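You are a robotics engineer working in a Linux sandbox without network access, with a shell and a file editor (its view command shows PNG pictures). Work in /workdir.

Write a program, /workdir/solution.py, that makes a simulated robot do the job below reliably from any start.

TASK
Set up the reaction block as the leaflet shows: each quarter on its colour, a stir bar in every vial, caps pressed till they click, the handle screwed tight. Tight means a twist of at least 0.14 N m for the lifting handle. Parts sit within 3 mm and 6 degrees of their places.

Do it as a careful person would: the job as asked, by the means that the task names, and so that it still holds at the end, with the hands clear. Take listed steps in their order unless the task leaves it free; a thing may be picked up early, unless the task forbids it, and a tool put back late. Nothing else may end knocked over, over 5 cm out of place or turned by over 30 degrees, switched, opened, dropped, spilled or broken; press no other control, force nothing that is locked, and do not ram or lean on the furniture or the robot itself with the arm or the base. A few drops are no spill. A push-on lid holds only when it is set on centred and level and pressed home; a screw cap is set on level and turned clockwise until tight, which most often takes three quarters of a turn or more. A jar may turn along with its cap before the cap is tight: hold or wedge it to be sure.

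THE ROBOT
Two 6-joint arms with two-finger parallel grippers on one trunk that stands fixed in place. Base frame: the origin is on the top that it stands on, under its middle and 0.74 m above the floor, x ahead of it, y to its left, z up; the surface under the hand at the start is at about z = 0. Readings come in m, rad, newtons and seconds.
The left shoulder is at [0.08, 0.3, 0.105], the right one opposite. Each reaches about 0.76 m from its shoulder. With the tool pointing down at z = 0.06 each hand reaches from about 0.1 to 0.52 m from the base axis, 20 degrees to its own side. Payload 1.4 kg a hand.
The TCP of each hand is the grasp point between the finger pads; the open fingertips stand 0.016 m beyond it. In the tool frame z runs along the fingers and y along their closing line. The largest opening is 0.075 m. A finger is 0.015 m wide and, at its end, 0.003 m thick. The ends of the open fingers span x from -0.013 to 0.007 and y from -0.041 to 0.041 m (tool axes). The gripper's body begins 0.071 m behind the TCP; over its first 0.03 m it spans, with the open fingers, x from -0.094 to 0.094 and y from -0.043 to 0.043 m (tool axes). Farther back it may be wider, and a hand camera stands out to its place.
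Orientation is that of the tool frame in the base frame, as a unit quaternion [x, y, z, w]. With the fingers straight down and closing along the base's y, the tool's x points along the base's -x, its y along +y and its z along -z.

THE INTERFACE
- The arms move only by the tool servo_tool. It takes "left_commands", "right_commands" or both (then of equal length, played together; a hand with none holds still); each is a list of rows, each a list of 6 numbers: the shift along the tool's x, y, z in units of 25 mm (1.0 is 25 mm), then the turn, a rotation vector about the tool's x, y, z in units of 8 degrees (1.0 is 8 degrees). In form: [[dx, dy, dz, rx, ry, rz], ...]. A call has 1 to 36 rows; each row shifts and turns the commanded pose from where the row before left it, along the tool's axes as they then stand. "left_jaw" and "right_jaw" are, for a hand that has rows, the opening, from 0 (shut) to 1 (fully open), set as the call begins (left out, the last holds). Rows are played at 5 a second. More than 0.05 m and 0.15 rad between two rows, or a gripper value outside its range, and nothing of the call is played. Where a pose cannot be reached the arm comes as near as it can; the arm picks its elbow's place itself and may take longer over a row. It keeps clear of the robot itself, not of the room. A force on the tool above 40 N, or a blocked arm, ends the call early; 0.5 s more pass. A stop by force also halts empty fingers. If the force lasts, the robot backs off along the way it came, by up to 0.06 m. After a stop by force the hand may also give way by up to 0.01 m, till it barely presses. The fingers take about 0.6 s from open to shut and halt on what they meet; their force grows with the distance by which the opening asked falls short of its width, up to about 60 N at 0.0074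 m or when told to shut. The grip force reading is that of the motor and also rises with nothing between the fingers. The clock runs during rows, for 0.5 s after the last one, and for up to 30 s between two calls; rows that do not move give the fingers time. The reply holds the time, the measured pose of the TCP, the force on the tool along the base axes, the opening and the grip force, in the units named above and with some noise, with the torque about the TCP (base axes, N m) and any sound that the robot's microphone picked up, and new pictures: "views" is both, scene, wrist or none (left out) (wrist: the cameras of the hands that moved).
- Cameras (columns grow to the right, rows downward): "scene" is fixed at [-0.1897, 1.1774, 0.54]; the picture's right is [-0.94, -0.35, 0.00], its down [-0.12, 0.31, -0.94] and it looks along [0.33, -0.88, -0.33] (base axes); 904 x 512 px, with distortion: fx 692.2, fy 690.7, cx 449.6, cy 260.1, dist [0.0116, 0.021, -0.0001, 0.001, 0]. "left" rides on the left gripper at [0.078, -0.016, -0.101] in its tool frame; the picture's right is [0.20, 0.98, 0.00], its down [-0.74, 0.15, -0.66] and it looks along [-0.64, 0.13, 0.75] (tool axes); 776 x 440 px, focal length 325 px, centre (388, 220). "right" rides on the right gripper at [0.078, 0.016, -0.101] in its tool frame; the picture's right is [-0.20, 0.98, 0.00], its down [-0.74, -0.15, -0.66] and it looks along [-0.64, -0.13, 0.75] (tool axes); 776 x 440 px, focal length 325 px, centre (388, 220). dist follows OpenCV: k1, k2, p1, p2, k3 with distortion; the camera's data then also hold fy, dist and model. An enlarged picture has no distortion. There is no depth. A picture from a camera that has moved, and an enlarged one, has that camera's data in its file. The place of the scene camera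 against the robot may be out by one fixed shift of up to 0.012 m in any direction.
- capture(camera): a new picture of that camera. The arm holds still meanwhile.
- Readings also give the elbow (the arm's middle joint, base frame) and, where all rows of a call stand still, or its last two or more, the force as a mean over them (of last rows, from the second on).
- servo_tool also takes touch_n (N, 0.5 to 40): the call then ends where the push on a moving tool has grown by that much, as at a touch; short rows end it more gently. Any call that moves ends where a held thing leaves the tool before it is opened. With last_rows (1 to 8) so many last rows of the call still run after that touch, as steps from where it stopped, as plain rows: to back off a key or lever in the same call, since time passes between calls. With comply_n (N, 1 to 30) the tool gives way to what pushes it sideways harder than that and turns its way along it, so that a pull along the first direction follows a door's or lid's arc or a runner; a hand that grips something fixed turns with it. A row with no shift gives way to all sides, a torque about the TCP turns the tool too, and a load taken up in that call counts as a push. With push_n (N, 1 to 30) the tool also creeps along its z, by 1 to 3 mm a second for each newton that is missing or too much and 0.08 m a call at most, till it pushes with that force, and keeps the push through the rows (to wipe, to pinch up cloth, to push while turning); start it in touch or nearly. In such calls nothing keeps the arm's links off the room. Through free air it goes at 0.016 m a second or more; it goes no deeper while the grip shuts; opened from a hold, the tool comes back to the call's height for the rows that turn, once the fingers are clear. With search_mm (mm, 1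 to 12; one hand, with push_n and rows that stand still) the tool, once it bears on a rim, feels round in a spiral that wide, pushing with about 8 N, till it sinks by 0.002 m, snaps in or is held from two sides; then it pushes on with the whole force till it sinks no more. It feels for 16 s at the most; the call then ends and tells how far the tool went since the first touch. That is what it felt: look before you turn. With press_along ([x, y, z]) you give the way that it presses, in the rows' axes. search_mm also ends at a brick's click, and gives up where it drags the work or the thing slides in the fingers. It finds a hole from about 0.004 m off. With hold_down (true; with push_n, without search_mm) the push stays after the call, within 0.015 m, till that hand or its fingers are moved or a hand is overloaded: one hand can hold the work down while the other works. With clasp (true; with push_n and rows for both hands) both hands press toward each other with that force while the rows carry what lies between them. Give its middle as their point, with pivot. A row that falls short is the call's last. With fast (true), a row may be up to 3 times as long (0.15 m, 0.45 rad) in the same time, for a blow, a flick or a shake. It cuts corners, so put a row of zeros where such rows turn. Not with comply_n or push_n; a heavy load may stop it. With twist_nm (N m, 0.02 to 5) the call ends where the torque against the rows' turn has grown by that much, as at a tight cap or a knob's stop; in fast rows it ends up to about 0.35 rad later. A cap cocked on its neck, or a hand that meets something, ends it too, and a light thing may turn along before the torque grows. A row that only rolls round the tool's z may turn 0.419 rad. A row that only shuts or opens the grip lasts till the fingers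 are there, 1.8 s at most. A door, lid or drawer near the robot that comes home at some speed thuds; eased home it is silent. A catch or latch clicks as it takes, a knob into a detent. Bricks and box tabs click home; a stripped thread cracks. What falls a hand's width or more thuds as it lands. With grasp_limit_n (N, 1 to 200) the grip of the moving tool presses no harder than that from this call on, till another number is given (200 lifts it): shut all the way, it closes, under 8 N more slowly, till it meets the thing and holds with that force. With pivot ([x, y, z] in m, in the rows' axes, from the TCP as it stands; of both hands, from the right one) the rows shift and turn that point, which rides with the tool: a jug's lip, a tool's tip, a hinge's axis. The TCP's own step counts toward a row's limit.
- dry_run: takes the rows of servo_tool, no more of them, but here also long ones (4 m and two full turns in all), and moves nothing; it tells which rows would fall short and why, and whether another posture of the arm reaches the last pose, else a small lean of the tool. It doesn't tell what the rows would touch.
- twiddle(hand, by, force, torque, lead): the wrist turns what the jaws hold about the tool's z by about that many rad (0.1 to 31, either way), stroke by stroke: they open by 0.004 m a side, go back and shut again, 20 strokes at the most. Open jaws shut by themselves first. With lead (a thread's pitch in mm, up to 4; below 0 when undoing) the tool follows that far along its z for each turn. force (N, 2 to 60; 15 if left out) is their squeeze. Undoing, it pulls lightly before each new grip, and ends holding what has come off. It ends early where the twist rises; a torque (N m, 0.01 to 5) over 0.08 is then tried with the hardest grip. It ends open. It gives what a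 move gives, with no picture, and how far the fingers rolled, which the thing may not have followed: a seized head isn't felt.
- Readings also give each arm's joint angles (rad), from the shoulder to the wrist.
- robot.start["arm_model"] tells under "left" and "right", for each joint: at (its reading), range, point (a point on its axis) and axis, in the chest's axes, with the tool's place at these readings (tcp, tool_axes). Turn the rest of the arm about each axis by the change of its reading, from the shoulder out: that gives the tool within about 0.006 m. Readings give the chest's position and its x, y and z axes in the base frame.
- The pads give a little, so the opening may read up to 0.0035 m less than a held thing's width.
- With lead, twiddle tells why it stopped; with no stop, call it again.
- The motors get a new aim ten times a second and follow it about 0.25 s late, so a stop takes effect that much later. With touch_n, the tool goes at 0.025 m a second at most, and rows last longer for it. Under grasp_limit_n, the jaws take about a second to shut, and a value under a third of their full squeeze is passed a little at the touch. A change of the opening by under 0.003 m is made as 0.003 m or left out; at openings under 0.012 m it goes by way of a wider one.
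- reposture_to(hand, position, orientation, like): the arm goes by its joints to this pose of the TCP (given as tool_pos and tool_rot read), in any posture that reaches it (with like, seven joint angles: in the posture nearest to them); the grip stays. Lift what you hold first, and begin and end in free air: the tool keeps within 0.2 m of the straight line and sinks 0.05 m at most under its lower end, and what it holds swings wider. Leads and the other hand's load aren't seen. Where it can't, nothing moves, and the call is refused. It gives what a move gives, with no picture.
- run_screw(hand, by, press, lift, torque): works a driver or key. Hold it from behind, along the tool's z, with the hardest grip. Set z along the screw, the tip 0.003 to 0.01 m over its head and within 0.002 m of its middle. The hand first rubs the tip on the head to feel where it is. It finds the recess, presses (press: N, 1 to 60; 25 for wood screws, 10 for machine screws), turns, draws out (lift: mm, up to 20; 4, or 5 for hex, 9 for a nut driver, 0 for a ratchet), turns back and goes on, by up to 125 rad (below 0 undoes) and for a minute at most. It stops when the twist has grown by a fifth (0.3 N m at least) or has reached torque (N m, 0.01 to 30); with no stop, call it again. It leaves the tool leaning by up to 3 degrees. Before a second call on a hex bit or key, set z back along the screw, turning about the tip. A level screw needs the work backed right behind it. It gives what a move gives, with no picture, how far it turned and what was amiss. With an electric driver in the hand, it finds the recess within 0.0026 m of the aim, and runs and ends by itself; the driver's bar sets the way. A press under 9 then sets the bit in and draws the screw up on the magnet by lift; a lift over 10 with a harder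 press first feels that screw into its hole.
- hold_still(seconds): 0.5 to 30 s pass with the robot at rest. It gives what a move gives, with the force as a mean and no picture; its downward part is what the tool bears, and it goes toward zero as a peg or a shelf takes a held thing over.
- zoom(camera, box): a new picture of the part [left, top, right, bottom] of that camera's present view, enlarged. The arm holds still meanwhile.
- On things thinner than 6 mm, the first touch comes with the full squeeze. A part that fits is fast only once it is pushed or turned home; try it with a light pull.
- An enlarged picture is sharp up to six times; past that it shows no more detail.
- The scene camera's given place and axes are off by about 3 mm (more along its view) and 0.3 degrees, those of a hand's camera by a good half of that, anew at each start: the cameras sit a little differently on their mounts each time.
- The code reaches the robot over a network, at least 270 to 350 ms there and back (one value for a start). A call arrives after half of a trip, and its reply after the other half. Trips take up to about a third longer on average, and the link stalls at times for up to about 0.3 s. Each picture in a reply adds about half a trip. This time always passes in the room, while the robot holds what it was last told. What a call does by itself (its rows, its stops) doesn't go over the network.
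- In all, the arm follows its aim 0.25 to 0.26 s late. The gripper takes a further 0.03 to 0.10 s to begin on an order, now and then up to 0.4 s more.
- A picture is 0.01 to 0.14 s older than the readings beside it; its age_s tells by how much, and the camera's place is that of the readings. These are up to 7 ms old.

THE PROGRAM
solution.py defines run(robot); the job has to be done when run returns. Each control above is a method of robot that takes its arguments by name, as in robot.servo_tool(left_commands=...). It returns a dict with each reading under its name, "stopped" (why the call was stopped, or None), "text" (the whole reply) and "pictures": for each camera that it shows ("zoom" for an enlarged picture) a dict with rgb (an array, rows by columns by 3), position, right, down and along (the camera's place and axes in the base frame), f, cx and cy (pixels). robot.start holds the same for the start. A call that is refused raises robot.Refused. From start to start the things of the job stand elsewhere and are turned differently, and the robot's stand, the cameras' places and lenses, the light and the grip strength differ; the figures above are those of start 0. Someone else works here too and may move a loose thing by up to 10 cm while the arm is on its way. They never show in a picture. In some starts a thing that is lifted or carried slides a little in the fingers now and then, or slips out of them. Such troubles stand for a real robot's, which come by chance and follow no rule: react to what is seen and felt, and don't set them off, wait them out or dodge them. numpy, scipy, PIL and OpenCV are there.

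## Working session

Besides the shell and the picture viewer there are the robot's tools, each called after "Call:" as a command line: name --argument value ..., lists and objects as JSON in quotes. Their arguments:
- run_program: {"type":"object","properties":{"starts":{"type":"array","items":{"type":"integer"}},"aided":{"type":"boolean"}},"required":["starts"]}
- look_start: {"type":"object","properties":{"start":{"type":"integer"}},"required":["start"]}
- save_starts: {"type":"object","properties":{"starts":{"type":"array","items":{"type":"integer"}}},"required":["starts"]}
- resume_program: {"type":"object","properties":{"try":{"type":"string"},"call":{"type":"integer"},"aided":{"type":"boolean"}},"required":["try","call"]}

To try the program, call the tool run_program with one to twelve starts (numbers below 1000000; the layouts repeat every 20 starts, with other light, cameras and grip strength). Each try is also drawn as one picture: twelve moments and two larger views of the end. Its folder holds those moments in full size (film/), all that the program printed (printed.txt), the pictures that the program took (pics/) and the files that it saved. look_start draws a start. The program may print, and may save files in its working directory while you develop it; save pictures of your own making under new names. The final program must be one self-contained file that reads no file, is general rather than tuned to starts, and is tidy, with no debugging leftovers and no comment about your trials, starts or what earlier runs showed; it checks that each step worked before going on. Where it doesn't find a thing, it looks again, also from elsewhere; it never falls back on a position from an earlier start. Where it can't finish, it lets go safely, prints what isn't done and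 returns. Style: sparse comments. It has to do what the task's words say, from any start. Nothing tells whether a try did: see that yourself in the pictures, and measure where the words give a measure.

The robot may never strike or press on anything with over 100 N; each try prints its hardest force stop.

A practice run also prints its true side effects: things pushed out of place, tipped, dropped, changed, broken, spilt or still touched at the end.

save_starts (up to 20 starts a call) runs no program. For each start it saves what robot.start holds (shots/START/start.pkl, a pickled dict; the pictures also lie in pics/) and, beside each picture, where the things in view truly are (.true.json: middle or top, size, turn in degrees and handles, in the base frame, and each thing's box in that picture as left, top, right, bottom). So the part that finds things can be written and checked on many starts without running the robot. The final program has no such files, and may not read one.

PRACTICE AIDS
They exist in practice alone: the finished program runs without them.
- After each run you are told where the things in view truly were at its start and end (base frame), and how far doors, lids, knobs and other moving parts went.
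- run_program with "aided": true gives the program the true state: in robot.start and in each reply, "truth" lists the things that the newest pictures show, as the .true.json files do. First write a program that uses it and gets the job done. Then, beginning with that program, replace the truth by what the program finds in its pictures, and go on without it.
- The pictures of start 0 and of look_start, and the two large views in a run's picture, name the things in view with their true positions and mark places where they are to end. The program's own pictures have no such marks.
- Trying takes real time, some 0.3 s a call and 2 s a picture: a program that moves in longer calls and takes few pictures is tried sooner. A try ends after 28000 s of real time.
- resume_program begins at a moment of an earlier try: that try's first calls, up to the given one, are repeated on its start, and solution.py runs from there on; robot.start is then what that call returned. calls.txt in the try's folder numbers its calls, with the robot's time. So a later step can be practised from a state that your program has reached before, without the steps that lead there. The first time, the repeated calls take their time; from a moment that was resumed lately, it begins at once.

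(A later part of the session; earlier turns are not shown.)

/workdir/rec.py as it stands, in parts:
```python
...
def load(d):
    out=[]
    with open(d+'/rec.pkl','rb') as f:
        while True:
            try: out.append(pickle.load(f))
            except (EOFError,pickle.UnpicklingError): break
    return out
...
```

```bash
cd /workdir && cat src/c_view.py src/d_fit.py src/e_arm.py
```

```text
FINGER = np.array([[0.016, -0.005, 0.0035], [-0.010, -0.027, 0.0086], [-0.032, -0.046, 0.016],
                   [-0.046, -0.060, 0.023], [-0.057, -0.094, 0.027], [-0.072, -0.094, 0.027]])
FINGER_EDGE = 0.007


def finger_slices(gap):
    """Corners of both fingers, level by level, in the tool frame: (2, levels, 4, 3)."""
    return np.array([[[[x, side * (gap / 2 + t), z] for x in (FINGER_EDGE, back) for t in (0, thick)]
                      for z, back, thick in FINGER] for side in (-1, 1)])


def camera_pose(picture):
    axes = np.array([picture["right"], picture["down"], picture["along"]]).T
    return pose(picture["position"], Rotation.from_matrix(axes).as_matrix())


class View:
    def __init__(self, picture, arm):
        self.arm, self.joints, self.gap = arm, arm.joints(), arm.gap
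        self.rgb = np.ascontiguousarray(picture["rgb"][..., :3], np.uint8)
        self.f, self.centre = picture["f"], np.array([picture["cx"], picture["cy"]]) - 0.5
        self.mount = inv(arm.reading) @ camera_pose(picture)
        self.size = np.array(self.rgb.shape[1::-1])
        self.smooth = cv2.GaussianBlur(self.rgb, (0, 0), 0.7)
        self.update()
        self.free = self.unmasked()

    def update(self):
        self.tool = self.arm.true_pose(self.joints)
        self.place(self.tool @ self.arm.lens(self.mount))

    def place(self, cam):
        self.cam, self.eye, self.back = cam, cam[:3, 3], inv(cam)

    def nudge(self, x):
        self.place(nudged(self.cam, x))
        self.tool = self.cam @ inv(self.arm.lens(self.mount))

    def pixel(self, P):
        Q = put(self.back, P)
        return self.centre + self.f * Q[..., :2] / np.maximum(Q[..., 2:], 0.005)

    def ray(self, uv):
        d = (np.asarray(uv, float) - self.centre) / self.f
        return unit(np.concatenate([d, np.ones(d.shape[:-1] + (1,))], -1) @ self.cam[:3, :3].T)

    def at_height(self, uv, z):
        d = self.ray(uv)
        return self.eye + d * (z - self.eye[2]) / np.minimum(d[..., 2:], -0.02)

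    def inside(self, uv, border=2):
        return ((uv > border) & (uv < self.size - 1 - border)).all(-1)

    def unmasked(self):
        mask = np.zeros(self.rgb.shape[:2], np.uint8)
        body = np.array(list(itertools.product((-0.09, 0.009), (-0.045, 0.045), (-0.07, -0.088))))
        for P in [f[k:k + 2].reshape(-1, 3) for f in finger_slices(self.gap) for k in range(len(f) - 1)] + [body]:
            uv = np.clip(self.pixel(put(self.tool, P)), -9000, 9000)
            cv2.fillConvexPoly(mask, cv2.convexHull(np.round(uv).astype(np.int32)), 1)
        k = 2 * int(self.f * 0.006) + 1
        return cv2.dilate(mask, np.ones((k, k), np.uint8)) == 0

    def open_at(self, uv):
        i = np.clip(np.round(uv), 0, self.size - 1).astype(int)
        return self.inside(uv) & self.free[i[..., 1], i[..., 0]]

    def sample(self, uv, image=None):
        image = self.smooth if image is None else image
        flat = np.clip(uv.reshape(-1, 2), 0, self.size - 1.001)
        i = flat.astype(int)
        a, b = (flat - i).T.reshape((2, -1) + (1,) * (image.ndim - 2))
        x, y = i.T
        out = (image[y, x] * (1 - a) + image[y, x + 1] * a) * (1 - b) + (image[y + 1, x] * (1 - a) + image[y + 1, x + 1] * a) * b
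        return out.reshape(uv.shape[:-1] + image.shape[2:])




HUES = {"red": 0, "orange": 24, "yellow": 46, "green": 134, "blue": 222, "teal": 165}


def hsv(rgb):
    flat = np.asarray(rgb, np.float32).reshape(-1, 1, 3) / 255
    return cv2.cvtColor(flat, cv2.COLOR_RGB2HSV).reshape(np.shape(rgb))


def ramp(x, zero, one):
    return np.clip((x - zero) / (one - zero), 0, 1)


def likeness(rgb, paint):
    h, s, v = np.moveaxis(hsv(rgb), -1, 0)
    if paint in HUES:
        wide = 2.0 if paint in ("green", "blue") else 1.0
        return ramp(abs((h - HUES[paint] + 180) % 360 - 180), 16 * wide, 8 * wide) * ramp(s, 0.3, 0.45) * ramp(v, 0.03, 0.08)
    if paint == "white":
        return ramp(s, 0.3, 0.18) * ramp(v, 0.2, 0.35)
    if paint == "black":
        return ramp(v, 0.4, 0.25)
    return ramp(s, 0.5, 0.3)


def contrast(inner, outer, paint):
    """How much the step between two colours looks like the border of a face with that paint."""
    step = (inner - outer) / (40 + (inner + outer).mean(-1, keepdims=True) / 2)
    lighter = step.mean(-1)
    size = abs(lighter) + 1.5 * norm(step - lighter[..., None])
    if paint == "label":
        return np.maximum(lighter, 0) / (abs(lighter) + 0.08) * likeness(inner, "white")
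    return size / (size + 0.15) * likeness(inner, paint)


def hidden(P, eye, blockers):
    way = unit(eye - P)
    out = np.zeros(len(P), bool)
    steps = np.r_[np.arange(0.0015, 0.04, 0.002), np.arange(0.04, 0.16, 0.004)]
    for shape, T in blockers:
        middle = put(T, shape.middle) - P
        near = np.flatnonzero(~out & (norm(np.cross(middle, way)) < shape.bound))
        if len(near) and shape.opaque:
            Q = put(inv(T), (P[near, None] + way[near, None] * steps[:, None]).reshape(-1, 3))
            out[near] = (shape.distance(Q).reshape(len(near), -1) < -0.0002).any(1)
    return out


class Trace:
    """The edges of one part that one view can show."""

    def __init__(self, view, part, others=()):
        self.view, self.part = view, part
        T = part.pose_in(view)
        edges = part.shape.edges(put(inv(T), view.eye))
        P, along, inward = (np.concatenate([e[k] for e in edges]) for k in range(3))
        paint = np.concatenate([[e[3]] * len(e[0]) for e in edges])
        keep = view.open_at(view.pixel(put(T, P)))
        keep[keep] = ~hidden(put(T, P[keep]), view.eye, [(p.shape, p.pose_in(view)) for p in {part, *others}])
        self.P, self.along, self.inward, self.paint = P[keep], along[keep], inward[keep], paint[keep]

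    def project(self):
        view, T = self.view, self.part.pose_in(self.view)
        self.world = put(T, self.P)
        self.uv = view.pixel(self.world)
        self.scale = view.f / np.maximum(put(view.back, self.world)[:, 2], 0.02)

    def search(self, reach):
        self.project()
        view, T = self.view, self.part.pose_in(self.view)
        tangent = unit(view.pixel(put(T, self.P + 1e-4 * self.along)) - self.uv)
        normal = tangent[:, ::-1] * [1, -1]
        side = ((view.pixel(put(T, self.P + 1e-4 * self.inward)) - self.uv) * normal).sum(1)
        self.normal = normal * np.where(side < 0, -1, 1)[:, None]
        width = np.maximum(reach * self.scale, 1.5)
        k = np.arange(-10, 11)
        step = np.maximum(width / 5, 0.7)
        spots = self.uv[:, None] + self.normal[:, None] * (step[:, None] * k)[..., None]
        colours = sum(view.sample(spots + tangent[:, None] * t) for t in (-2, 0, 2)) / 3
        strength = np.zeros((len(spots), len(k) - 2))
        for paint in set(self.paint):
            i = self.paint == paint
            strength[i] = contrast(colours[i, 2:], colours[i, :-2], paint)
        strength *= view.open_at(spots[:, 2:]) & view.open_at(spots[:, :-2])
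        slope = norm(colours[:, 2:] - colours[:, :-2]) + 1e-3
        peak = (slope[:, 1:-1] >= slope[:, 2:]) & (slope[:, 1:-1] >= slope[:, :-2])
        strength = strength[:, 1:-1] * peak
        best = (strength * np.exp(-0.5 * (step[:, None] * k[2:-2] / width[:, None]) ** 2)).argmax(1)
        rows = np.arange(len(best))
        a, b, c = (slope[rows, best + j] for j in range(3))
        offset = step * (k[2:-2][best] + np.clip((a - c) / np.minimum(2 * (a + c - 2 * b), -1e-6), -0.5, 0.5))
        self.found, self.strength = self.uv + self.normal * offset[:, None], strength[rows, best]

    def misfit(self):
        """Distances (m) from the edges found, and the directions in which they were measured."""
        self.project()
        view = self.view
        lean = -((self.uv - view.centre) * self.normal).sum(1) / view.f
        return ((self.found - self.uv) * self.normal).sum(1) / self.scale, np.c_[self.normal, lean] @ view.cam[:3, :3].T

    def agreement(self):
        error = self.misfit()[0]
        return ramp(self.strength, 0.08, 0.3) * (abs(error) < 0.0004 + 0.7 / self.scale)


def lever(direction, P, origin):
    return np.c_[direction, np.cross(P - origin, direction)]


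def adjust(views, parts, others=(), reach=0.004, loose=(0.0007, 0.15 * DEG)):
    """Moves parts and cameras, each as far as its doubt allows, till model edges lie on picture edges."""
    things = [*parts, *views]
    slot = {t: slice(6 * k, 6 * k + 6) for k, t in enumerate(things)}
    prior = np.zeros((6 * len(things),) * 2)
    for t in things:
        prior[slot[t], slot[t]] = np.linalg.inv(t.doubt) if t in parts else np.diag(np.repeat(loose, 3) ** -2.0)
    x = np.zeros(len(prior))
    traces = []
    for k, width in enumerate(np.geomspace(reach, 0.0003, 7)):
        if k in (0, 2, 4):
            traces = [t for t in (Trace(v, p, [*parts, *others]) for v in views for p in parts) if len(t.P)]
        for t in traces:
            t.search(width)
        for shrink in (1.0, 0.6, 0.4):
            H, g = prior.copy(), -prior @ x
            for t in traces:
                error, direction = t.misfit()
                noise = np.hypot(0.0002, 0.6 / t.scale)
                weight = t.strength / (noise ** 2 + (width / 4) ** 2) / (1 + (error / (shrink * width + noise)) ** 2) ** 2
                J = np.zeros((len(error), len(x)))
                J[:, slot[t.part]] = lever(direction, t.world, t.part.pose_in(t.view)[:3, 3])
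                if t.part.holder is not t.view.arm:
                    J[:, slot[t.view]] = -lever(direction, t.world, t.view.eye)
                H += J.T @ (J * weight[:, None])
                g += J.T @ (weight * error)
            d = np.linalg.solve(H, g)
            x += d
            for t in things:
                t.nudge(d[slot[t]])
    spread = np.linalg.inv(H)
    for p in parts:
        votes = np.concatenate([t.agreement() for t in traces if t.part is p] + [[]])
        p.points, p.match, p.spread = len(votes), votes.sum() / (len(votes) + 3), spread[slot[p], slot[p]]
    for v in views:
        v.spread, v.traces = spread[slot[v], slot[v]], [t for t in traces if t.view is v]


# Doubt about each joint's zero, its sag under gravity and its play, and about the camera's mount.
MODEL_DOUBT = np.r_[[3 * DEG] * 6, np.array([1e-4, 0.04, 0.04, 0.15, 0.4, 0.2]) * DEG, np.array([0.06] + [0.03] * 5) * DEG,
                    [0.0015] * 3, [0.2 * DEG] * 3]
MODEL_USUAL = np.r_[np.zeros(6), np.array([0, 0.07, 0.04, 0.3, 0.7, 0.3]) * DEG, np.array([0.12] + [0.03] * 5) * DEG, np.zeros(6)]


def gravity_torques(base, q):
    upper, fore, wrist, tool = links(base, q)
    yaw_point = put(wrist, EX * WRIST)
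    points = np.array([base, upper[:3, 3], fore[:3, 3], wrist[:3, 3], yaw_point, yaw_point])
    axes = np.array([EZ, upper[:3, 1], upper[:3, 1], upper[:3, 1], wrist[:3, 2], tool[:3, 2]])
    masses = [(1, 1.2, (points[1] + points[2]) / 2), (2, 1.0, (points[2] + points[3]) / 2), (3, 0.5, yaw_point),
              (5, 0.9, put(tool, np.array([-0.035, 0, -0.09])))]
    return sum((np.arange(6) <= last) * (np.cross(c - points, -9.8 * m * EZ) * axes).sum(1) for last, m, c in masses)


class Model:
    """Where the hand and its camera truly are, given what the motors read."""

    def __init__(self, name):
        self.name, self.base = name, np.array([0.06, 0.3002 if name == "left" else -0.3002, 0])
        self.params, self.link = MODEL_USUAL.copy(), None

    def read(self, reply):
        self.reading = pose(reply[self.name + "_tool_pos"], Rotation.from_quat(reply[self.name + "_tool_rot"]).as_matrix())
        self.gap, self.q = reply[self.name + "_finger_gap"], inverse(self.base, self.reading)
        self.link = self.q if self.link is None else np.clip(self.link, self.q - 0.002, self.q + 0.002)

    def joints(self):
        return self.q, gravity_torques(self.base, self.q), (self.q - self.link) / 0.002

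    def true_pose(self, joints):
        q, torque, play = joints
        return forward(self.base, q + self.params[:6] + self.params[6:12] * torque - self.params[12:18] * play)

    def lens(self, mount):
        return nudged(mount, self.params[18:])


def calibrate(arms, stirrer, sightings):
    """Fits both arms' models and the stirrer's place to the camera poses that were measured against the stirrer."""
    start, n = stirrer.T, len(MODEL_USUAL)
    doubt = np.r_[MODEL_DOUBT, MODEL_DOUBT, 0.1, 0.1, 0.001, 0.1 * DEG, 0.1 * DEG, 1.0]

    def misfit(x):
        for k, arm in enumerate(arms):
            arm.params = MODEL_USUAL + (x * doubt)[k * n:k * n + n]
        stirrer.T = nudged(start, (x * doubt)[-6:])
        return np.array([weight @ change(arm.true_pose(joints) @ arm.lens(mount), stirrer.T @ seen) for arm, joints, mount, seen, weight in sightings])

    x = np.r_[np.concatenate([arm.params - MODEL_USUAL for arm in arms]), np.zeros(6)] / doubt
    for scale in (30, 10, 4, 4):
        r = misfit(x)
        trust = 1 / np.sqrt(1 + (norm(r) / scale) ** 2)[:, None]
        J = np.array([((misfit(x + 1e-4 * e) - r) * trust).ravel() / 1e-4 for e in np.eye(len(x))]).T
        x = x - np.linalg.solve(J.T @ J + np.eye(len(x)), J.T @ (r * trust).ravel() + x)
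    return norm(misfit(x))


def sighting(view, stirrer):
    noise = view.spread * 2 + np.diag(np.repeat([0.0004, 0.08 * DEG], 3) ** 2)
    return view.arm, view.joints, view.mount, inv(stirrer.T) @ view.cam, np.linalg.inv(np.linalg.cholesky(noise))


FRICTION = np.array([5.5, 8, 9, 6.5, 6, 6.5]) * 1e-3
STIFFNESS = np.array([80.0, 80, 80, 20, 20, 20])


def jacobian(base, q):
    tool = forward(base, q)
    return np.array([change(tool, T) for T in forward(base, q + 1e-5 * np.eye(6))]).T / 1e-5


class Arm(Model):
    """Moves along paths of true joint angles, allowing for the joints' friction."""

    def __init__(self, cell, name):
        super().__init__(name)
        self.cell, self.held, self.jaw = cell, None, 0.075
        self.read(cell.robot.start)
        self.mount = inv(self.reading) @ camera_pose(cell.robot.start["pictures"][name])
        self.command, self.sag, self.drift = self.q.copy(), np.zeros(6), np.zeros(6)

    def read(self, reply):
        super().read(reply)
        self.wrench = np.r_[reply[self.name + "_force"], reply[self.name + "_wrist_torque"]]

    def offset(self, q):
        return self.params[:6] + self.params[6:12] * gravity_torques(self.base, q) + self.drift

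    @property
    def angles(self):
        q, torque, play = self.joints()
        return q + self.offset(q) - self.params[12:18] * play

    @property
    def tool(self):
        return forward(self.base, self.angles)

    def play(self, commands, jaw=None, **options):
        steps = forward(self.base, np.vstack([self.command, commands]))
        rows = [[*map(float, np.r_[D[:3, 3] / 0.025, turn_of(D[:3, :3]) / (8 * DEG)])] for D in inv(steps[:-1]) @ steps[1:]]
        if jaw is not None:
            self.jaw, options[self.name + "_jaw"] = jaw, float(np.clip(jaw / 0.075, 0, 1))
        reply = self.cell.call("servo_tool", **{self.name + "_commands": rows}, **options)
        self.command = commands[-1]
        return reply

    def follow(self, path, step=0.035, still=0, **options):
        path = np.vstack([self.angles, path])
        tools = forward(self.base, path)
        turns = Rotation.from_matrix(inv(tools[:-1])[:, :3, :3] @ tools[1:, :3, :3]).magnitude()
        time = np.r_[0, np.cumsum(np.maximum.reduce([norm(np.diff(tools[:, :3, 3], axis=0)), turns * 0.32, abs(np.diff(path, axis=0)).max(1) * 0.3]) + 1e-9)]
        ticks = np.linspace(0, time[-1], int(time[-1] / step) + 2)
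        path = np.array([np.interp(ticks, time, column) for column in path.T]).T
        commands, command, rest, sense = [], self.command, path[0], np.zeros(6)
        for q in path[1:]:
            moves = abs(q - rest) > 0.0006
            sense, rest = np.where(moves, np.sign(q - rest), sense), np.where(moves, q, rest)
            command = np.where(moves, q - self.offset(q - self.params[:6]) + self.sag + sense * (FRICTION + self.params[12:18]), command)
            commands.append(command)
        before = self.q
        reply = self.play(np.array(commands + commands[-1:] * still), **options)
        self.sense = sense
        return reply
```

```bash
cd /workdir && cat src/dbg.py devlib.py rec.py dev/common.py dev/x_settle.py
```

```text
import pickle, os, time, traceback
class Recorder:
    def __init__(s, robot):
        s.r=robot; s.start=robot.start; s.Refused=robot.Refused; s.n=0; s.f=open('rec.pkl','wb'); s.keep('start',{},robot.start)
    def keep(s,name,k,r):
        pics={}
        for c,p in (r.get('pictures') or {}).items():
            pics[c]={a:b for a,b in p.items() if a!='rgb'}
            pics[c]['png']=cv2.imencode('.webp',p['rgb'][...,::-1],[cv2.IMWRITE_WEBP_QUALITY,101])[1] if False else cv2.imencode('.png',p['rgb'][...,::-1],[cv2.IMWRITE_PNG_COMPRESSION,1])[1]
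        pickle.dump((s.n,name,k,{a:b for a,b in r.items() if a!='pictures'},pics),s.f); s.f.flush()
    def __getattr__(s,name):
        def f(**k):
            s.n+=1
            try: r=getattr(s.r,name)(**k)
            except s.Refused as e:
                s.keep(name,k,{'refused':str(e)}); raise
            s.keep(name,k,r); return r
        return f
import sys,pickle,glob
for f in sorted(glob.glob('/workdir/src/[a-z]_*.py')): exec(compile(open(f).read(),f,'exec'))
from rec import load,rgb,sheet
np.set_printoptions(precision=2,suppress=True,linewidth=200)
def views(d,mk=Model):
    A={h:mk(h) for h in ('left','right')};V={};truth={}
    for n,name,k,r,pics in load(d):
        if 'left_tool_pos' in r:
            for a in A.values(): a.read(r)
        for t in r.get('truth',[]): truth[t['name'],tuple(t['centre'])]=t
        for c,p in pics.items():
            h=k.get('camera') if c=='zoom' else c
            if h in A: p['rgb']=rgb(p); v=View(p,A[h]); v.n=n; v.zoom=c=='zoom'; V[n if n else (0 if h=='left' else -1)]=v
    return V,list(truth.values())

def overlay(v,k=1):
    im=cv2.resize(v.rgb,None,fx=k,fy=k,interpolation=cv2.INTER_CUBIC)
    for t in v.traces:
        ok=t.agreement()
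        for uv,o in zip(t.uv,ok):
            cv2.circle(im,tuple(np.round(((uv+.5)*k-.5)*16).astype(int)),16,(0,255,0) if o>.5 else (255,0,255),-1,cv2.LINE_AA,4)
    return im
def edgemap(items,us,ws,curve,ks):
    M=np.zeros((len(ws),len(us)));U,W=np.meshgrid(us,ws)
    for v,T in items:
        g=cv2.GaussianBlur(v.rgb.astype(np.float32),(0,0),.6)
        for a in ks:
            P=curve(U,W,a).reshape(-1,3);uv=v.pixel(put(T,P))
            t=unit(v.pixel(put(T,curve(U,W,a+1e-4).reshape(-1,3)))-uv);nr=t[:,::-1]*[1,-1]
            s=lambda u: cv2.remap(g,u.astype(np.float32).reshape(*U.shape,2),None,cv2.INTER_LINEAR)
            e=np.linalg.norm(s(uv+.7*nr)-s(uv-.7*nr),axis=-1)-np.linalg.norm(s(uv+.7*t)-s(uv-.7*t),axis=-1)
            M+=np.clip(e,-12,12)*v.open_at(uv).reshape(U.shape)
    return M
def showmap(M,rs,zs,k,thr=.35):
    im=cv2.applyColorMap(np.clip((M-np.percentile(M,20))/(M.max()-np.percentile(M,20))*255,0,255).astype(np.uint8),cv2.COLORMAP_INFERNO)[::-1,:,::-1]
    im=cv2.resize(im,None,fx=k,fy=k,interpolation=cv2.INTER_CUBIC)
    from scipy.ndimage import maximum_filter
    for i,j in zip(*np.nonzero((M==maximum_filter(M,7))&(M>thr*M.max()))):
        cv2.putText(im,'%.1f,%.1f'%(rs[j]*1e3,zs[i]*1e3),(min(j*k+5,im.shape[1]-70),(len(zs)-1-i)*k),0,.4,(0,255,255),1,cv2.LINE_AA)
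    return im
def rz(items,r,z,centre=(0,0),n=24,a0=0,span=2*np.pi,step=.0002,k=3):
    rs=np.arange(*r,step);zs=np.arange(*z,step)
    return showmap(edgemap(items,rs,zs,lambda R,Z,a:np.stack([R*np.cos(a)+centre[0],R*np.sin(a)+centre[1],Z],-1),a0+(np.arange(n)+.5)*span/n),rs,zs,k)
def side(ims,out='view/m.png'):
    h=max(i.shape[0] for i in ims);cv2.imwrite(out,np.hstack([np.pad(i,((0,h-i.shape[0]),(0,4),(0,0)),constant_values=80) for i in ims])[...,::-1])
import pickle, cv2, numpy as np
def load(d):
    out=[]
    with open(d+'/rec.pkl','rb') as f:
        while True:
            try: out.append(pickle.load(f))
            except (EOFError,pickle.UnpicklingError): break
    return out
def rgb(p): return cv2.imdecode(p['png'],1)[...,::-1].copy()
def sheet(ims,out='view/m.png',cols=2,w=776,labels=None):
    ims=[cv2.resize(i,(w,int(i.shape[0]*w/i.shape[1])),interpolation=cv2.INTER_AREA if i.shape[1]>w else cv2.INTER_CUBIC) for i in ims]
    h=max(i.shape[0] for i in ims);M=np.zeros((h*((len(ims)+cols-1)//cols),w*cols,3),np.uint8)
    for k,i in enumerate(ims):
        i=np.ascontiguousarray(i)
        if labels: cv2.putText(i,str(labels[k]),(4,16),0,0.5,(255,255,0),1,cv2.LINE_AA)
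        M[(k//cols)*h:(k//cols)*h+i.shape[0],(k%cols)*w:(k%cols+1)*w]=i
    cv2.imwrite(out,M[...,::-1])
if __name__=='__main__':
    import sys
    R=load(sys.argv[1]);ims=[];lab=[]
    for a in sys.argv[4:]:
        for n in (range(int(a.split('-')[0]),int(a.split('-')[1])+1) if '-' in a else [int(a)]):
            for c,p in R[n][4].items(): ims.append(rgb(p));lab.append('%d %s'%(n,c))
    sheet(ims,cols=int(sys.argv[2]),w=int(sys.argv[3]),labels=lab)
import sys;sys.path.insert(0,'/workdir')
from devlib import *
from scipy.optimize import least_squares
C=pickle.load(open('/workdir/dev/cal1.pkl','rb'))
def calibrated(st):
    V,T=views(f'/workdir/runs/006_start{st}');arms=[V[0].arm,V[-1].arm]
    for a,p in zip(arms,C[st][0]): a.params=p
    for v in V.values(): v.update()
    t=[t for t in T if 'stirrer' in t['name']][0];c=np.array(t['centre'])+0.022*heading(np.radians(t['yaw']+90));c[2]=0
    G=C[st][1]@inv(pose(c,about(2,np.radians(t['yaw']+90))))
    return V,T,G
def zooms(V,c,maxd=.4):
    out=[]
    for v in V.values():
        if v.zoom and norm(v.eye-c)<maxd and (abs(v.pixel(c)-v.size/2)<[170,130]).all(): out.append(v)
    return out
def search(sh,T0,vs,yaws=(0,),span=.012,step=.004,reach=.003,doubt=None):
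    best=None;res=[]
    for y in yaws:
      for dx in np.arange(-span,span+1e-6,step):
        for dy in np.arange(-span,span+1e-6,step):
            p=Part(sh,shifted(T0@pose(R=about(2,y)),[dx,dy,0]));s=0
            for v in vs:
                t=Trace(v,p)
                if len(t.P): t.search(.002);s+=(t.strength*np.exp(-.5*(t.misfit()[0]/.002)**2)).sum()
            res.append((s,p))
    res.sort(key=lambda a:-a[0])
    for s,p in res[:4]:
        p.doubt=doubts(.005,.02,.1) if doubt is None else doubt
        for v in vs: v.update()
        adjust(vs,[p],reach=reach,loose=(.001,.2*DEG))
        if best is None or p.match*p.points>best[0].match*best[0].points: best=p,[v.cam for v in vs]
    for v,c in zip(vs,best[1]): v.place(c);v.nudge(np.zeros(6))
    adjust(vs,[best[0]],reach=.001,loose=(.001,.2*DEG))
    return best[0]
class Cell0:
    def __init__(s,robot):
        s.robot=robot;s.arms=[];s.arms=[Arm(s,'left'),Arm(s,'right')]
    def call(s,name,**k):
        r=getattr(s.robot,name)(**k)
        if 'left_tool_pos' in r:
            for a in s.arms: a.read(r)
        return r
def run(robot):
    robot=Recorder(robot);c=Cell0(robot);LOG=[];rng=np.random.default_rng(0)
    def pol(a,r,az,z): return a.base+[r*np.cos(az),r*np.sin(az),z]
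    def go(a,T,tag,n=1,**k):
        q=inverse(a.base,T);q0=a.q
        if n>1:
            T0=a.tool;d=change(T0,T);path=inverse(a.base,np.array([nudged(T0,d*i/n) for i in range(1,n+1)]))
        else: path=q
        r=a.follow(path,**k)
        LOG.append(dict(tag=tag,arm=a.name,q0=q0,q=a.q,cmd=a.command,goal=q,true=a.angles,err=change(T,a.tool),w=a.wrench,sense=a.sense,r={k:v for k,v in r.items() if k!='pictures'}))
        pickle.dump(LOG,open('log.pkl','wb'))
    for a,sg in zip(c.arms,(1,-1)):
        go(a,aimed(a.base,pol(a,.3,0,.17),10*DEG),'up')
        for r,t,roll in ((.25,15,0),(.36,25,50),(.48,45,-20)):
            T0=aimed(a.base,pol(a,r,sg*.3,.17),t*DEG,roll*DEG);go(a,T0,'far')
            for i in range(5):
                T=shifted(T0,rng.normal(size=3)*.003)
                go(a,T,'near',step=.01);go(a,T,'again',step=.01);go(a,T,'again2',step=.01,still=3)
            for i in range(2):
                for dz in (.01,.02,.03): go(a,shifted(T0,-EZ*dz),'down',n=3,step=.006)
                go(a,T0,'back',n=4);go(a,T0,'again')
```

View /workdir/start0/pics/000_scene.png

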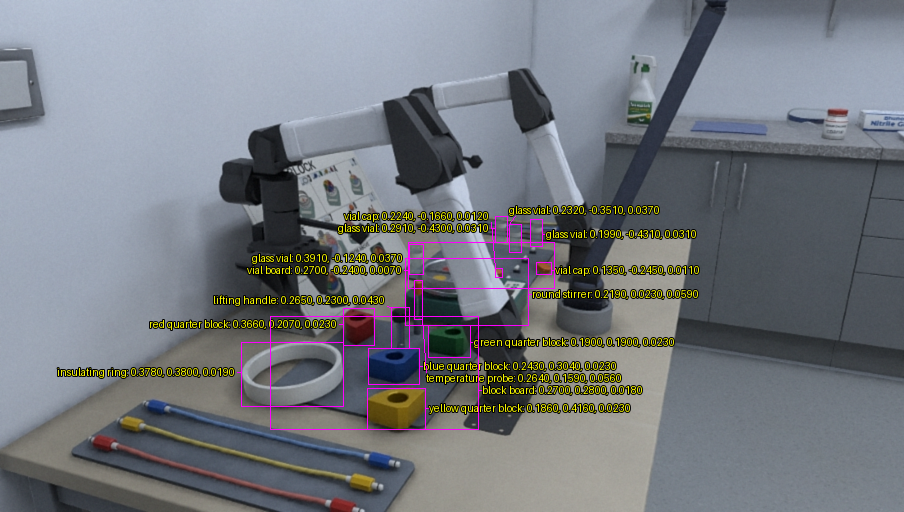

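```bash
cd /workdir && head -60 layouts.txt | cut -c1-200; ls shots/0 shots/0/pics; python3 -c "
import json;d=json.load(open('shots/0/pics/000_scene.true.json'));print(type(d));print(json.dumps(d)[:1500])"; sed -n 1,60p dev/holder_dims.py | cut -c1-220; cat dev/cal1.py | cut -c1-220
```

```text
=== start 0 scene cam [-0.1897  1.1774  0.54  ] [0.3939, 0.2954, 0.1137] [0.3959, -0.2954, 0.1202]
  block board            [0.27, 0.28, 0.018] yaw -90.0 tilt 0 [0.3, 0.26, 0.036] 
  blue quarter block     [0.243, 0.304, 0.023] yaw -95.0 tilt 0 [0.059, 0.059, 0.034] 
  glass vial             [0.199, -0.431, 0.031] yaw -9.0 tilt 0 [0.027, 0.026, 0.062] 
  glass vial             [0.232, -0.351, 0.037] yaw -89.0 tilt 0 [0.027, 0.026, 0.062] 
  glass vial             [0.291, -0.43, 0.031] yaw 143.0 tilt 0 [0.027, 0.026, 0.062] 
  glass vial             [0.391, -0.124, 0.037] yaw -117.0 tilt 0 [0.027, 0.026, 0.062] 
  green quarter block    [0.19, 0.19, 0.023] yaw -90.0 tilt 0 [0.059, 0.059, 0.034] 
  insulating ring        [0.378, 0.38, 0.019] yaw 174.0 tilt 4 [0.15, 0.15, 0.028] 
  lifting handle         [0.265, 0.23, 0.043] yaw -90.0 tilt 0 [0.028, 0.028, 0.074] 
  red quarter block      [0.366, 0.207, 0.023] yaw -11.0 tilt 0 [0.059, 0.059, 0.034] 
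  round stirrer          [0.219, 0.023, 0.059] yaw -89.0 tilt 0 [0.16, 0.205, 0.118] 
  temperature probe      [0.264, 0.159, 0.056] yaw -90.0 tilt 2 [0.013, 0.013, 0.1] 
  vial board             [0.27, -0.24, 0.007] yaw -90.0 tilt 0 [0.3, 0.26, 0.014] 
  vial cap               [0.135, -0.245, 0.011] yaw -152.0 tilt 17 [0.034, 0.034, 0.012] 
  vial cap               [0.224, -0.166, 0.012] yaw 123.0 tilt 0 [0.034, 0.034, 0.012] 
  yellow quarter block   [0.186, 0.416, 0.023] yaw -96.0 tilt 0 [0.059, 0.059, 0.034] 
=== start 1 scene cam [-0.4345  1.0895  0.6679] [0.3949, 0.2957, 0.1132] [0.3978, -0.2947, 0.1196]
  blue quarter block     [0.251, 0.374, 0.023] yaw 15.0 tilt 0 [0.059, 0.059, 0.034] 
  glass vial             [0.199, -0.128, 0.013] yaw -86.0 tilt 90 [0.027, 0.026, 0.062] 
  glass vial             [0.245, -0.225, 0.037] yaw 119.0 tilt 0 [0.027, 0.026, 0.062] 
  glass vial             [0.489, -0.195, 0.037] yaw 44.0 tilt 0 [0.027, 0.026, 0.062] 
  green quarter block    [0.225, 0.25, 0.021] yaw -170.0 tilt 7 [0.059, 0.059, 0.034] 
  insulating ring        [0.418, 0.448, 0.02] yaw -90.0 tilt 0 [0.15, 0.15, 0.028] 
  lifting handle         [0.383, 0.304, 0.043] yaw 45.0 tilt 0 [0.028, 0.028, 0.074] 
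  red quarter block      [0.46, 0.307, 0.023] yaw 116.0 tilt 0 [0.059, 0.059, 0.034] 
  round stirrer          [0.326, 0.12, 0.059] yaw -90.0 tilt 0 [0.16, 0.205, 0.118] 
  short stir bar         [0.285, -0.105, 0.018] yaw -90.0 tilt 0 [0.018, 0.007, 0.007] 
  short stir bar         [0.285, -0.035, 0.018] yaw -90.0 tilt 0 [0.018, 0.007, 0.007] 
  temperature probe      [0.364, 0.26, 0.056] yaw -90.0 tilt 1 [0.013, 0.013, 0.1] 
  vial cap               [0.29, -0.293, 0.011] yaw -73.0 tilt 20 [0.034, 0.034, 0.012] 
  vial cap               [0.354, -0.303, 0.009] yaw -133.0 tilt 12 [0.034, 0.034, 0.012] 
  vial cap               [0.421, -0.245, 0.012] yaw 130.0 tilt 0 [0.034, 0.034, 0.012] 
  yellow quarter block   [0.252, 0.521, 0.023] yaw 159.0 tilt 0 [0.059, 0.059, 0.034] 
=== start 2 scene cam [-0.0655  0.0385  1.0801] [0.3985, 0.2952, 0.1036] [0.3971, -0.2953, 0.1189]
  blue quarter block     [0.285, 0.385, 0.023] yaw -90.0 tilt 0  
  glass vial             [0.365, -0.329, 0.031] yaw 0.0 tilt 0  
  glass vial             [0.397, -0.249, 0.037] yaw 140.0 tilt 0  
  glass vial             [0.479, -0.324, 0.031] yaw 72.0 tilt 0  
  glass vial             [0.496, -0.034, 0.037] yaw 28.0 tilt 0  
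  green quarter block    [0.29, 0.29, 0.023] yaw -90.0 tilt 0  
  insulating ring        [0.472, 0.501, 0.019] yaw 93.0 tilt 4  
  red quarter block      [0.44, 0.31, 0.023] yaw -59.0 tilt 0  
  round stirrer          [0.316, 0.126, 0.059] yaw -95.0 tilt 0  
  short stir bar         [0.285, -0.245, 0.018] yaw -90.0 tilt 0  
  short stir bar         [0.285, -0.175, 0.018] yaw -90.0 tilt 0  
  short stir bar         [0.285, -0.105, 0.018] yaw -90.0 tilt 0  
  short stir bar         [0.285, -0.035, 0.018] yaw -90.0 tilt 0  
  temperature probe      [0.364, 0.259, 0.056] yaw -90.0 tilt 2  
  vial cap               [0.357, -0.002, 0.012] yaw -107.0 tilt 0  
  yellow quarter block   [0.247, 0.504, 0.023] yaw 71.0 tilt 0  
=== start 3 scene cam [-0.4361 -0.5971  0.4753] [0.3974, 0.2953, 0.1123] [0.3962, -0.2952, 0.1191]
  blue quarter block     [0.235, 0.335, 0.023] yaw -90.0 tilt 0  
  glass vial             [0.144, -0.072, 0.013] yaw 95.0 tilt 90  
  glass vial             [0.281, -0.324, 0.037] yaw 167.0 tilt 0  
  glass vial             [0.307, -0.138, 0.037] yaw 18.0 tilt 0  
  glass vial             [0.429, -0.375, 0.013] yaw 1.0 tilt 90  
  green quarter block    [0.24, 0.24, 0.023] yaw -90.0 tilt 0  
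  insulating ring        [0.38, 0.422, 0.02] yaw -23.0 tilt 0  
  red quarter block      [0.4, 0.25, 0.023] yaw -90.0 tilt 0  
shots/0:
pics
start.pkl

shots/0/pics:
000_left.json
000_left.png
000_left.true.json
000_right.json
000_right.png
000_right.true.json
000_scene.json
000_scene.png
000_scene.true.json
<class 'dict'>
{"time_s": 0.0, "things": [{"name": "round stirrer", "centre": [0.219, 0.023, 0.059], "size": [0.16, 0.205, 0.118], "yaw": -89.0, "tilt": 0, "foot_top_z": [0.0, 0.118], "box": [405, 258, 528, 325]}, {"name": "insulating ring", "centre": [0.378, 0.38, 0.019], "size": [0.15, 0.15, 0.028], "yaw": 174.0, "tilt": 4, "foot_top_z": [-0.002, 0.04], "box": [241, 342, 343, 406]}, {"name": "red quarter block", "centre": [0.366, 0.207, 0.023], "size": [0.059, 0.059, 0.034], "yaw": -11.0, "tilt": 0, "foot_top_z": [0.006, 0.04], "box": [343, 308, 374, 345]}, {"name": "glass vial", "centre": [0.391, -0.124, 0.037], "size": [0.027, 0.026, 0.062], "yaw": -117.0, "tilt": 0, "foot_top_z": [0.006, 0.068], "box": [409, 244, 423, 274]}, {"name": "yellow quarter block", "centre": [0.186, 0.416, 0.023], "size": [0.059, 0.059, 0.034], "yaw": -96.0, "tilt": 0, "foot_top_z": [0.006, 0.04], "box": [367, 388, 425, 429]}, {"name": "glass vial", "centre": [0.199, -0.431, 0.031], "size": [0.027, 0.026, 0.062], "yaw": -9.0, "tilt": 0, "foot_top_z": [0.0, 0.062], "box": [530, 219, 542, 246]}, {"name": "green quarter block", "centre": [0.19, 0.19, 0.023], "size": [0.059, 0.059, 0.034], "yaw": -90.0, "tilt": 0, "foot_top_z": [0.006, 0.04], "box": [428, 325, 470, 357]}, {"name": "glass vial", "centre": [0.291, -0.43, 0.031], "size": [0.027, 0.026, 0.062], "yaw": 143.0, "tilt": 0, "foot_top_z": [0.0, 0.062], "box": [495, 216, 507, 242]}, {"name": "blue quarter block", "centre": [0.243, 0.304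, 0.023], "size": [0.0
import sys;sys.path.insert(0,'/workdir')
from devlib import *
from scipy.optimize import least_squares
DOTS=dict(yellow=45,green=135,blue=225,red=315)
class H:
    opaque=True;middle=np.array([0,0,.08]);bound=.09
    Rc=.037;Rd=.0134;Zf=.072
    def edges(s,eye): return [circle(s.Rd,s.Zf,32,INWARD,c,centre=s.Rc*heading(a*DEG)[:2]) for c,a in DOTS.items()]
    def distance(s,P): return np.minimum(tube(P,.062,.0675,.06,.083),tube(P,0,.009,.06,.118))
class Pt:
    holder=None
    def __init__(s,sh,T): s.shape=sh;s.T=T;s.doubt=np.eye(6)*1e-14
    def pose_in(s,v): return s.T
    def nudge(s,x): s.T=nudged(s.T,x)
def blobs(v,c):
    m=((likeness(v.smooth,c)>.5)&v.free).astype(np.uint8)
    out=[]
    for k in cv2.findContours(m,cv2.RETR_EXTERNAL,cv2.CHAIN_APPROX_NONE)[0]:
        if len(k)<20: continue
        P=v.at_height(k[:,0],.072)[:,:2].astype(np.float32)
        (x,y),r=cv2.minEnclosingCircle(P);a=cv2.contourArea(P)
        if .009<r<.019 and a>.6*np.pi*r*r: out.append((c,complex(x,y),np.mean(k[:,0],0)))
    return out
ALL=[]
for st in (6,11,17,19):
    V,T=views(f'runs/006_start{st}')
    t=[t for t in T if 'stirrer' in t['name']][0];c=np.array(t['centre'])+0.022*heading(np.radians(t['yaw']+90));c[2]=0
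    part=Pt(H(),pose(c,about(2,np.radians(t['yaw']+90))))
    for n,v in V.items():
        B=[b for cc in DOTS for b in blobs(v,cc) if abs(b[1]-complex(*c[:2]))<.09]
        if len({b[0] for b in B})<3 or len(B)>4: continue
        P=put(part.T,np.array([[*(.037*heading(DOTS[b[0]]*DEG)[:2]),.072] for b in B]));uv=np.array([b[2] for b in B]);c0=v.cam
        def f(x): v.place(nudged(c0,x)); return np.r_[(v.pixel(P)-uv).ravel()/3,x/np.repeat([.02,.07],3)]
        r=least_squares(f,np.zeros(6),x_scale=.01);f(r.x);v.nudge(np.zeros(6))
        if r.cost>6: continue
        adjust([v],[part],reach=.003,loose=(.02,.1))
        if part.match>.6 and part.points>60: ALL.append((st,v,part))
pickle.dump([(st,v.n,v.cam,p.T) for st,v,p in ALL],open('dev/hviews.pkl','wb'))

def rzmap(items,rs,zs,dist=None,centre=(0,0),n=72,a0=0,span=2*np.pi):
    M=np.zeros((len(zs),len(rs)));R,Z=np.meshgrid(rs,zs)
    for v,T in items:
        g=cv2.GaussianBlur(v.rgb.astype(np.float32),(0,0),.6)
        for a in a0+(np.arange(n)+.5)*span/n:
            P=np.stack([R*np.cos(a)+centre[0],R*np.sin(a)+centre[1],Z],-1);uv=v.pixel(put(T,P.reshape(-1,3)))
            t=unit(v.pixel(put(T,P.reshape(-1,3)+1e-4*heading(np.array(a+np.pi/2))))-uv);nr=t[:,::-1]*[1,-1]
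            s=lambda u: cv2.remap(g,u.astype(np.float32).reshape(*R.shape,2),None,cv2.INTER_LINEAR)
            e=np.linalg.norm(s(uv+.7*nr)-s(uv-.7*nr),axis=-1)-np.linalg.norm(s(uv+.7*t)-s(uv-.7*t),axis=-1)
            M+=np.clip(e,-25,25)*v.open_at(uv).reshape(R.shape)
    return M
def showmap(M,rs,zs,k):
    im=cv2.applyColorMap(np.clip((M-np.percentile(M,20))/(M.max()-np.percentile(M,20))*255,0,255).astype(np.uint8),cv2.COLORMAP_INFERNO)[::-1,:,::-1]
    im=cv2.resize(im,None,fx=k,fy=k,interpolation=cv2.INTER_CUBIC)
    from scipy.ndimage import maximum_filter
    for i,j in zip(*np.nonzero((M==maximum_filter(M,9))&(M>.3*M.max()))):
        cv2.putText(im,'%.1f,%.1f'%(rs[j]*1e3,zs[i]*1e3),(j*k+5,(len(zs)-1-i)*k),0,.4,(0,255,255),1,cv2.LINE_AA)
    return im
if __name__=='__main__':
  it=[(v,p.T) for st,v,p in ALL if v.zoom and p.points>100]
  rs=np.arange(.056,.082,.0002);zs=np.arange(.05,.088,.0002);a=showmap(rzmap(it,rs,zs),rs,zs,5)
import sys;sys.path.insert(0,'/workdir')
from devlib import *
H=pickle.load(open('dev/hviews.pkl','rb'));out={}
for st in (6,11,17,19):
    V,T=views(f'runs/006_start{st}');S=[];vs=[]
    for s,n,cam,PT in H:
        if s!=st: continue
        v=V[n]
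        if not v.zoom and n+1 in V and V[n+1].zoom and any(a==st and b==n+1 for a,b,_,_ in H): continue
        if not S: p=Part(Stirrer(),PT,doubts(1e-7,1e-7))
        c=put(PT,EZ*.072);cam=cam.copy();cam[:3,3]=c+(cam[:3,3]-c)*.973;v.place(cam);v.nudge(np.zeros(6))
        adjust([v],[p],reach=.0015,loose=(.02,.1));S.append(sighting(v,p));vs.append(v)
    arms=[V[0].arm,V[-1].arm];T0=p.T
    for sc in (.99,1.01,1):
        S2=[(a,j,m,pose(EZ*.072+(seen[:3,3]-EZ*.072)*sc,seen[:3,:3]),w) for a,j,m,seen,w in S];p.T=T0
        r=calibrate(arms,p,S2);print(st,sc,(r**2).sum().round(1),r)
    print('  stirrer',change(T0,p.T)*1e3)
    for a in arms: print('  ',np.degrees(a.params[:18]),a.params[18:21]*1e3,np.degrees(a.params[21:]))
    out[st]=([a.params for a in arms],p.T,[(v.n,s[3]) for v,s in zip(vs,S)])
    if st==17: sheet([overlay(v) for v in vs if v.zoom][:6])
pickle.dump(out,open('dev/cal1.pkl','wb'))
```

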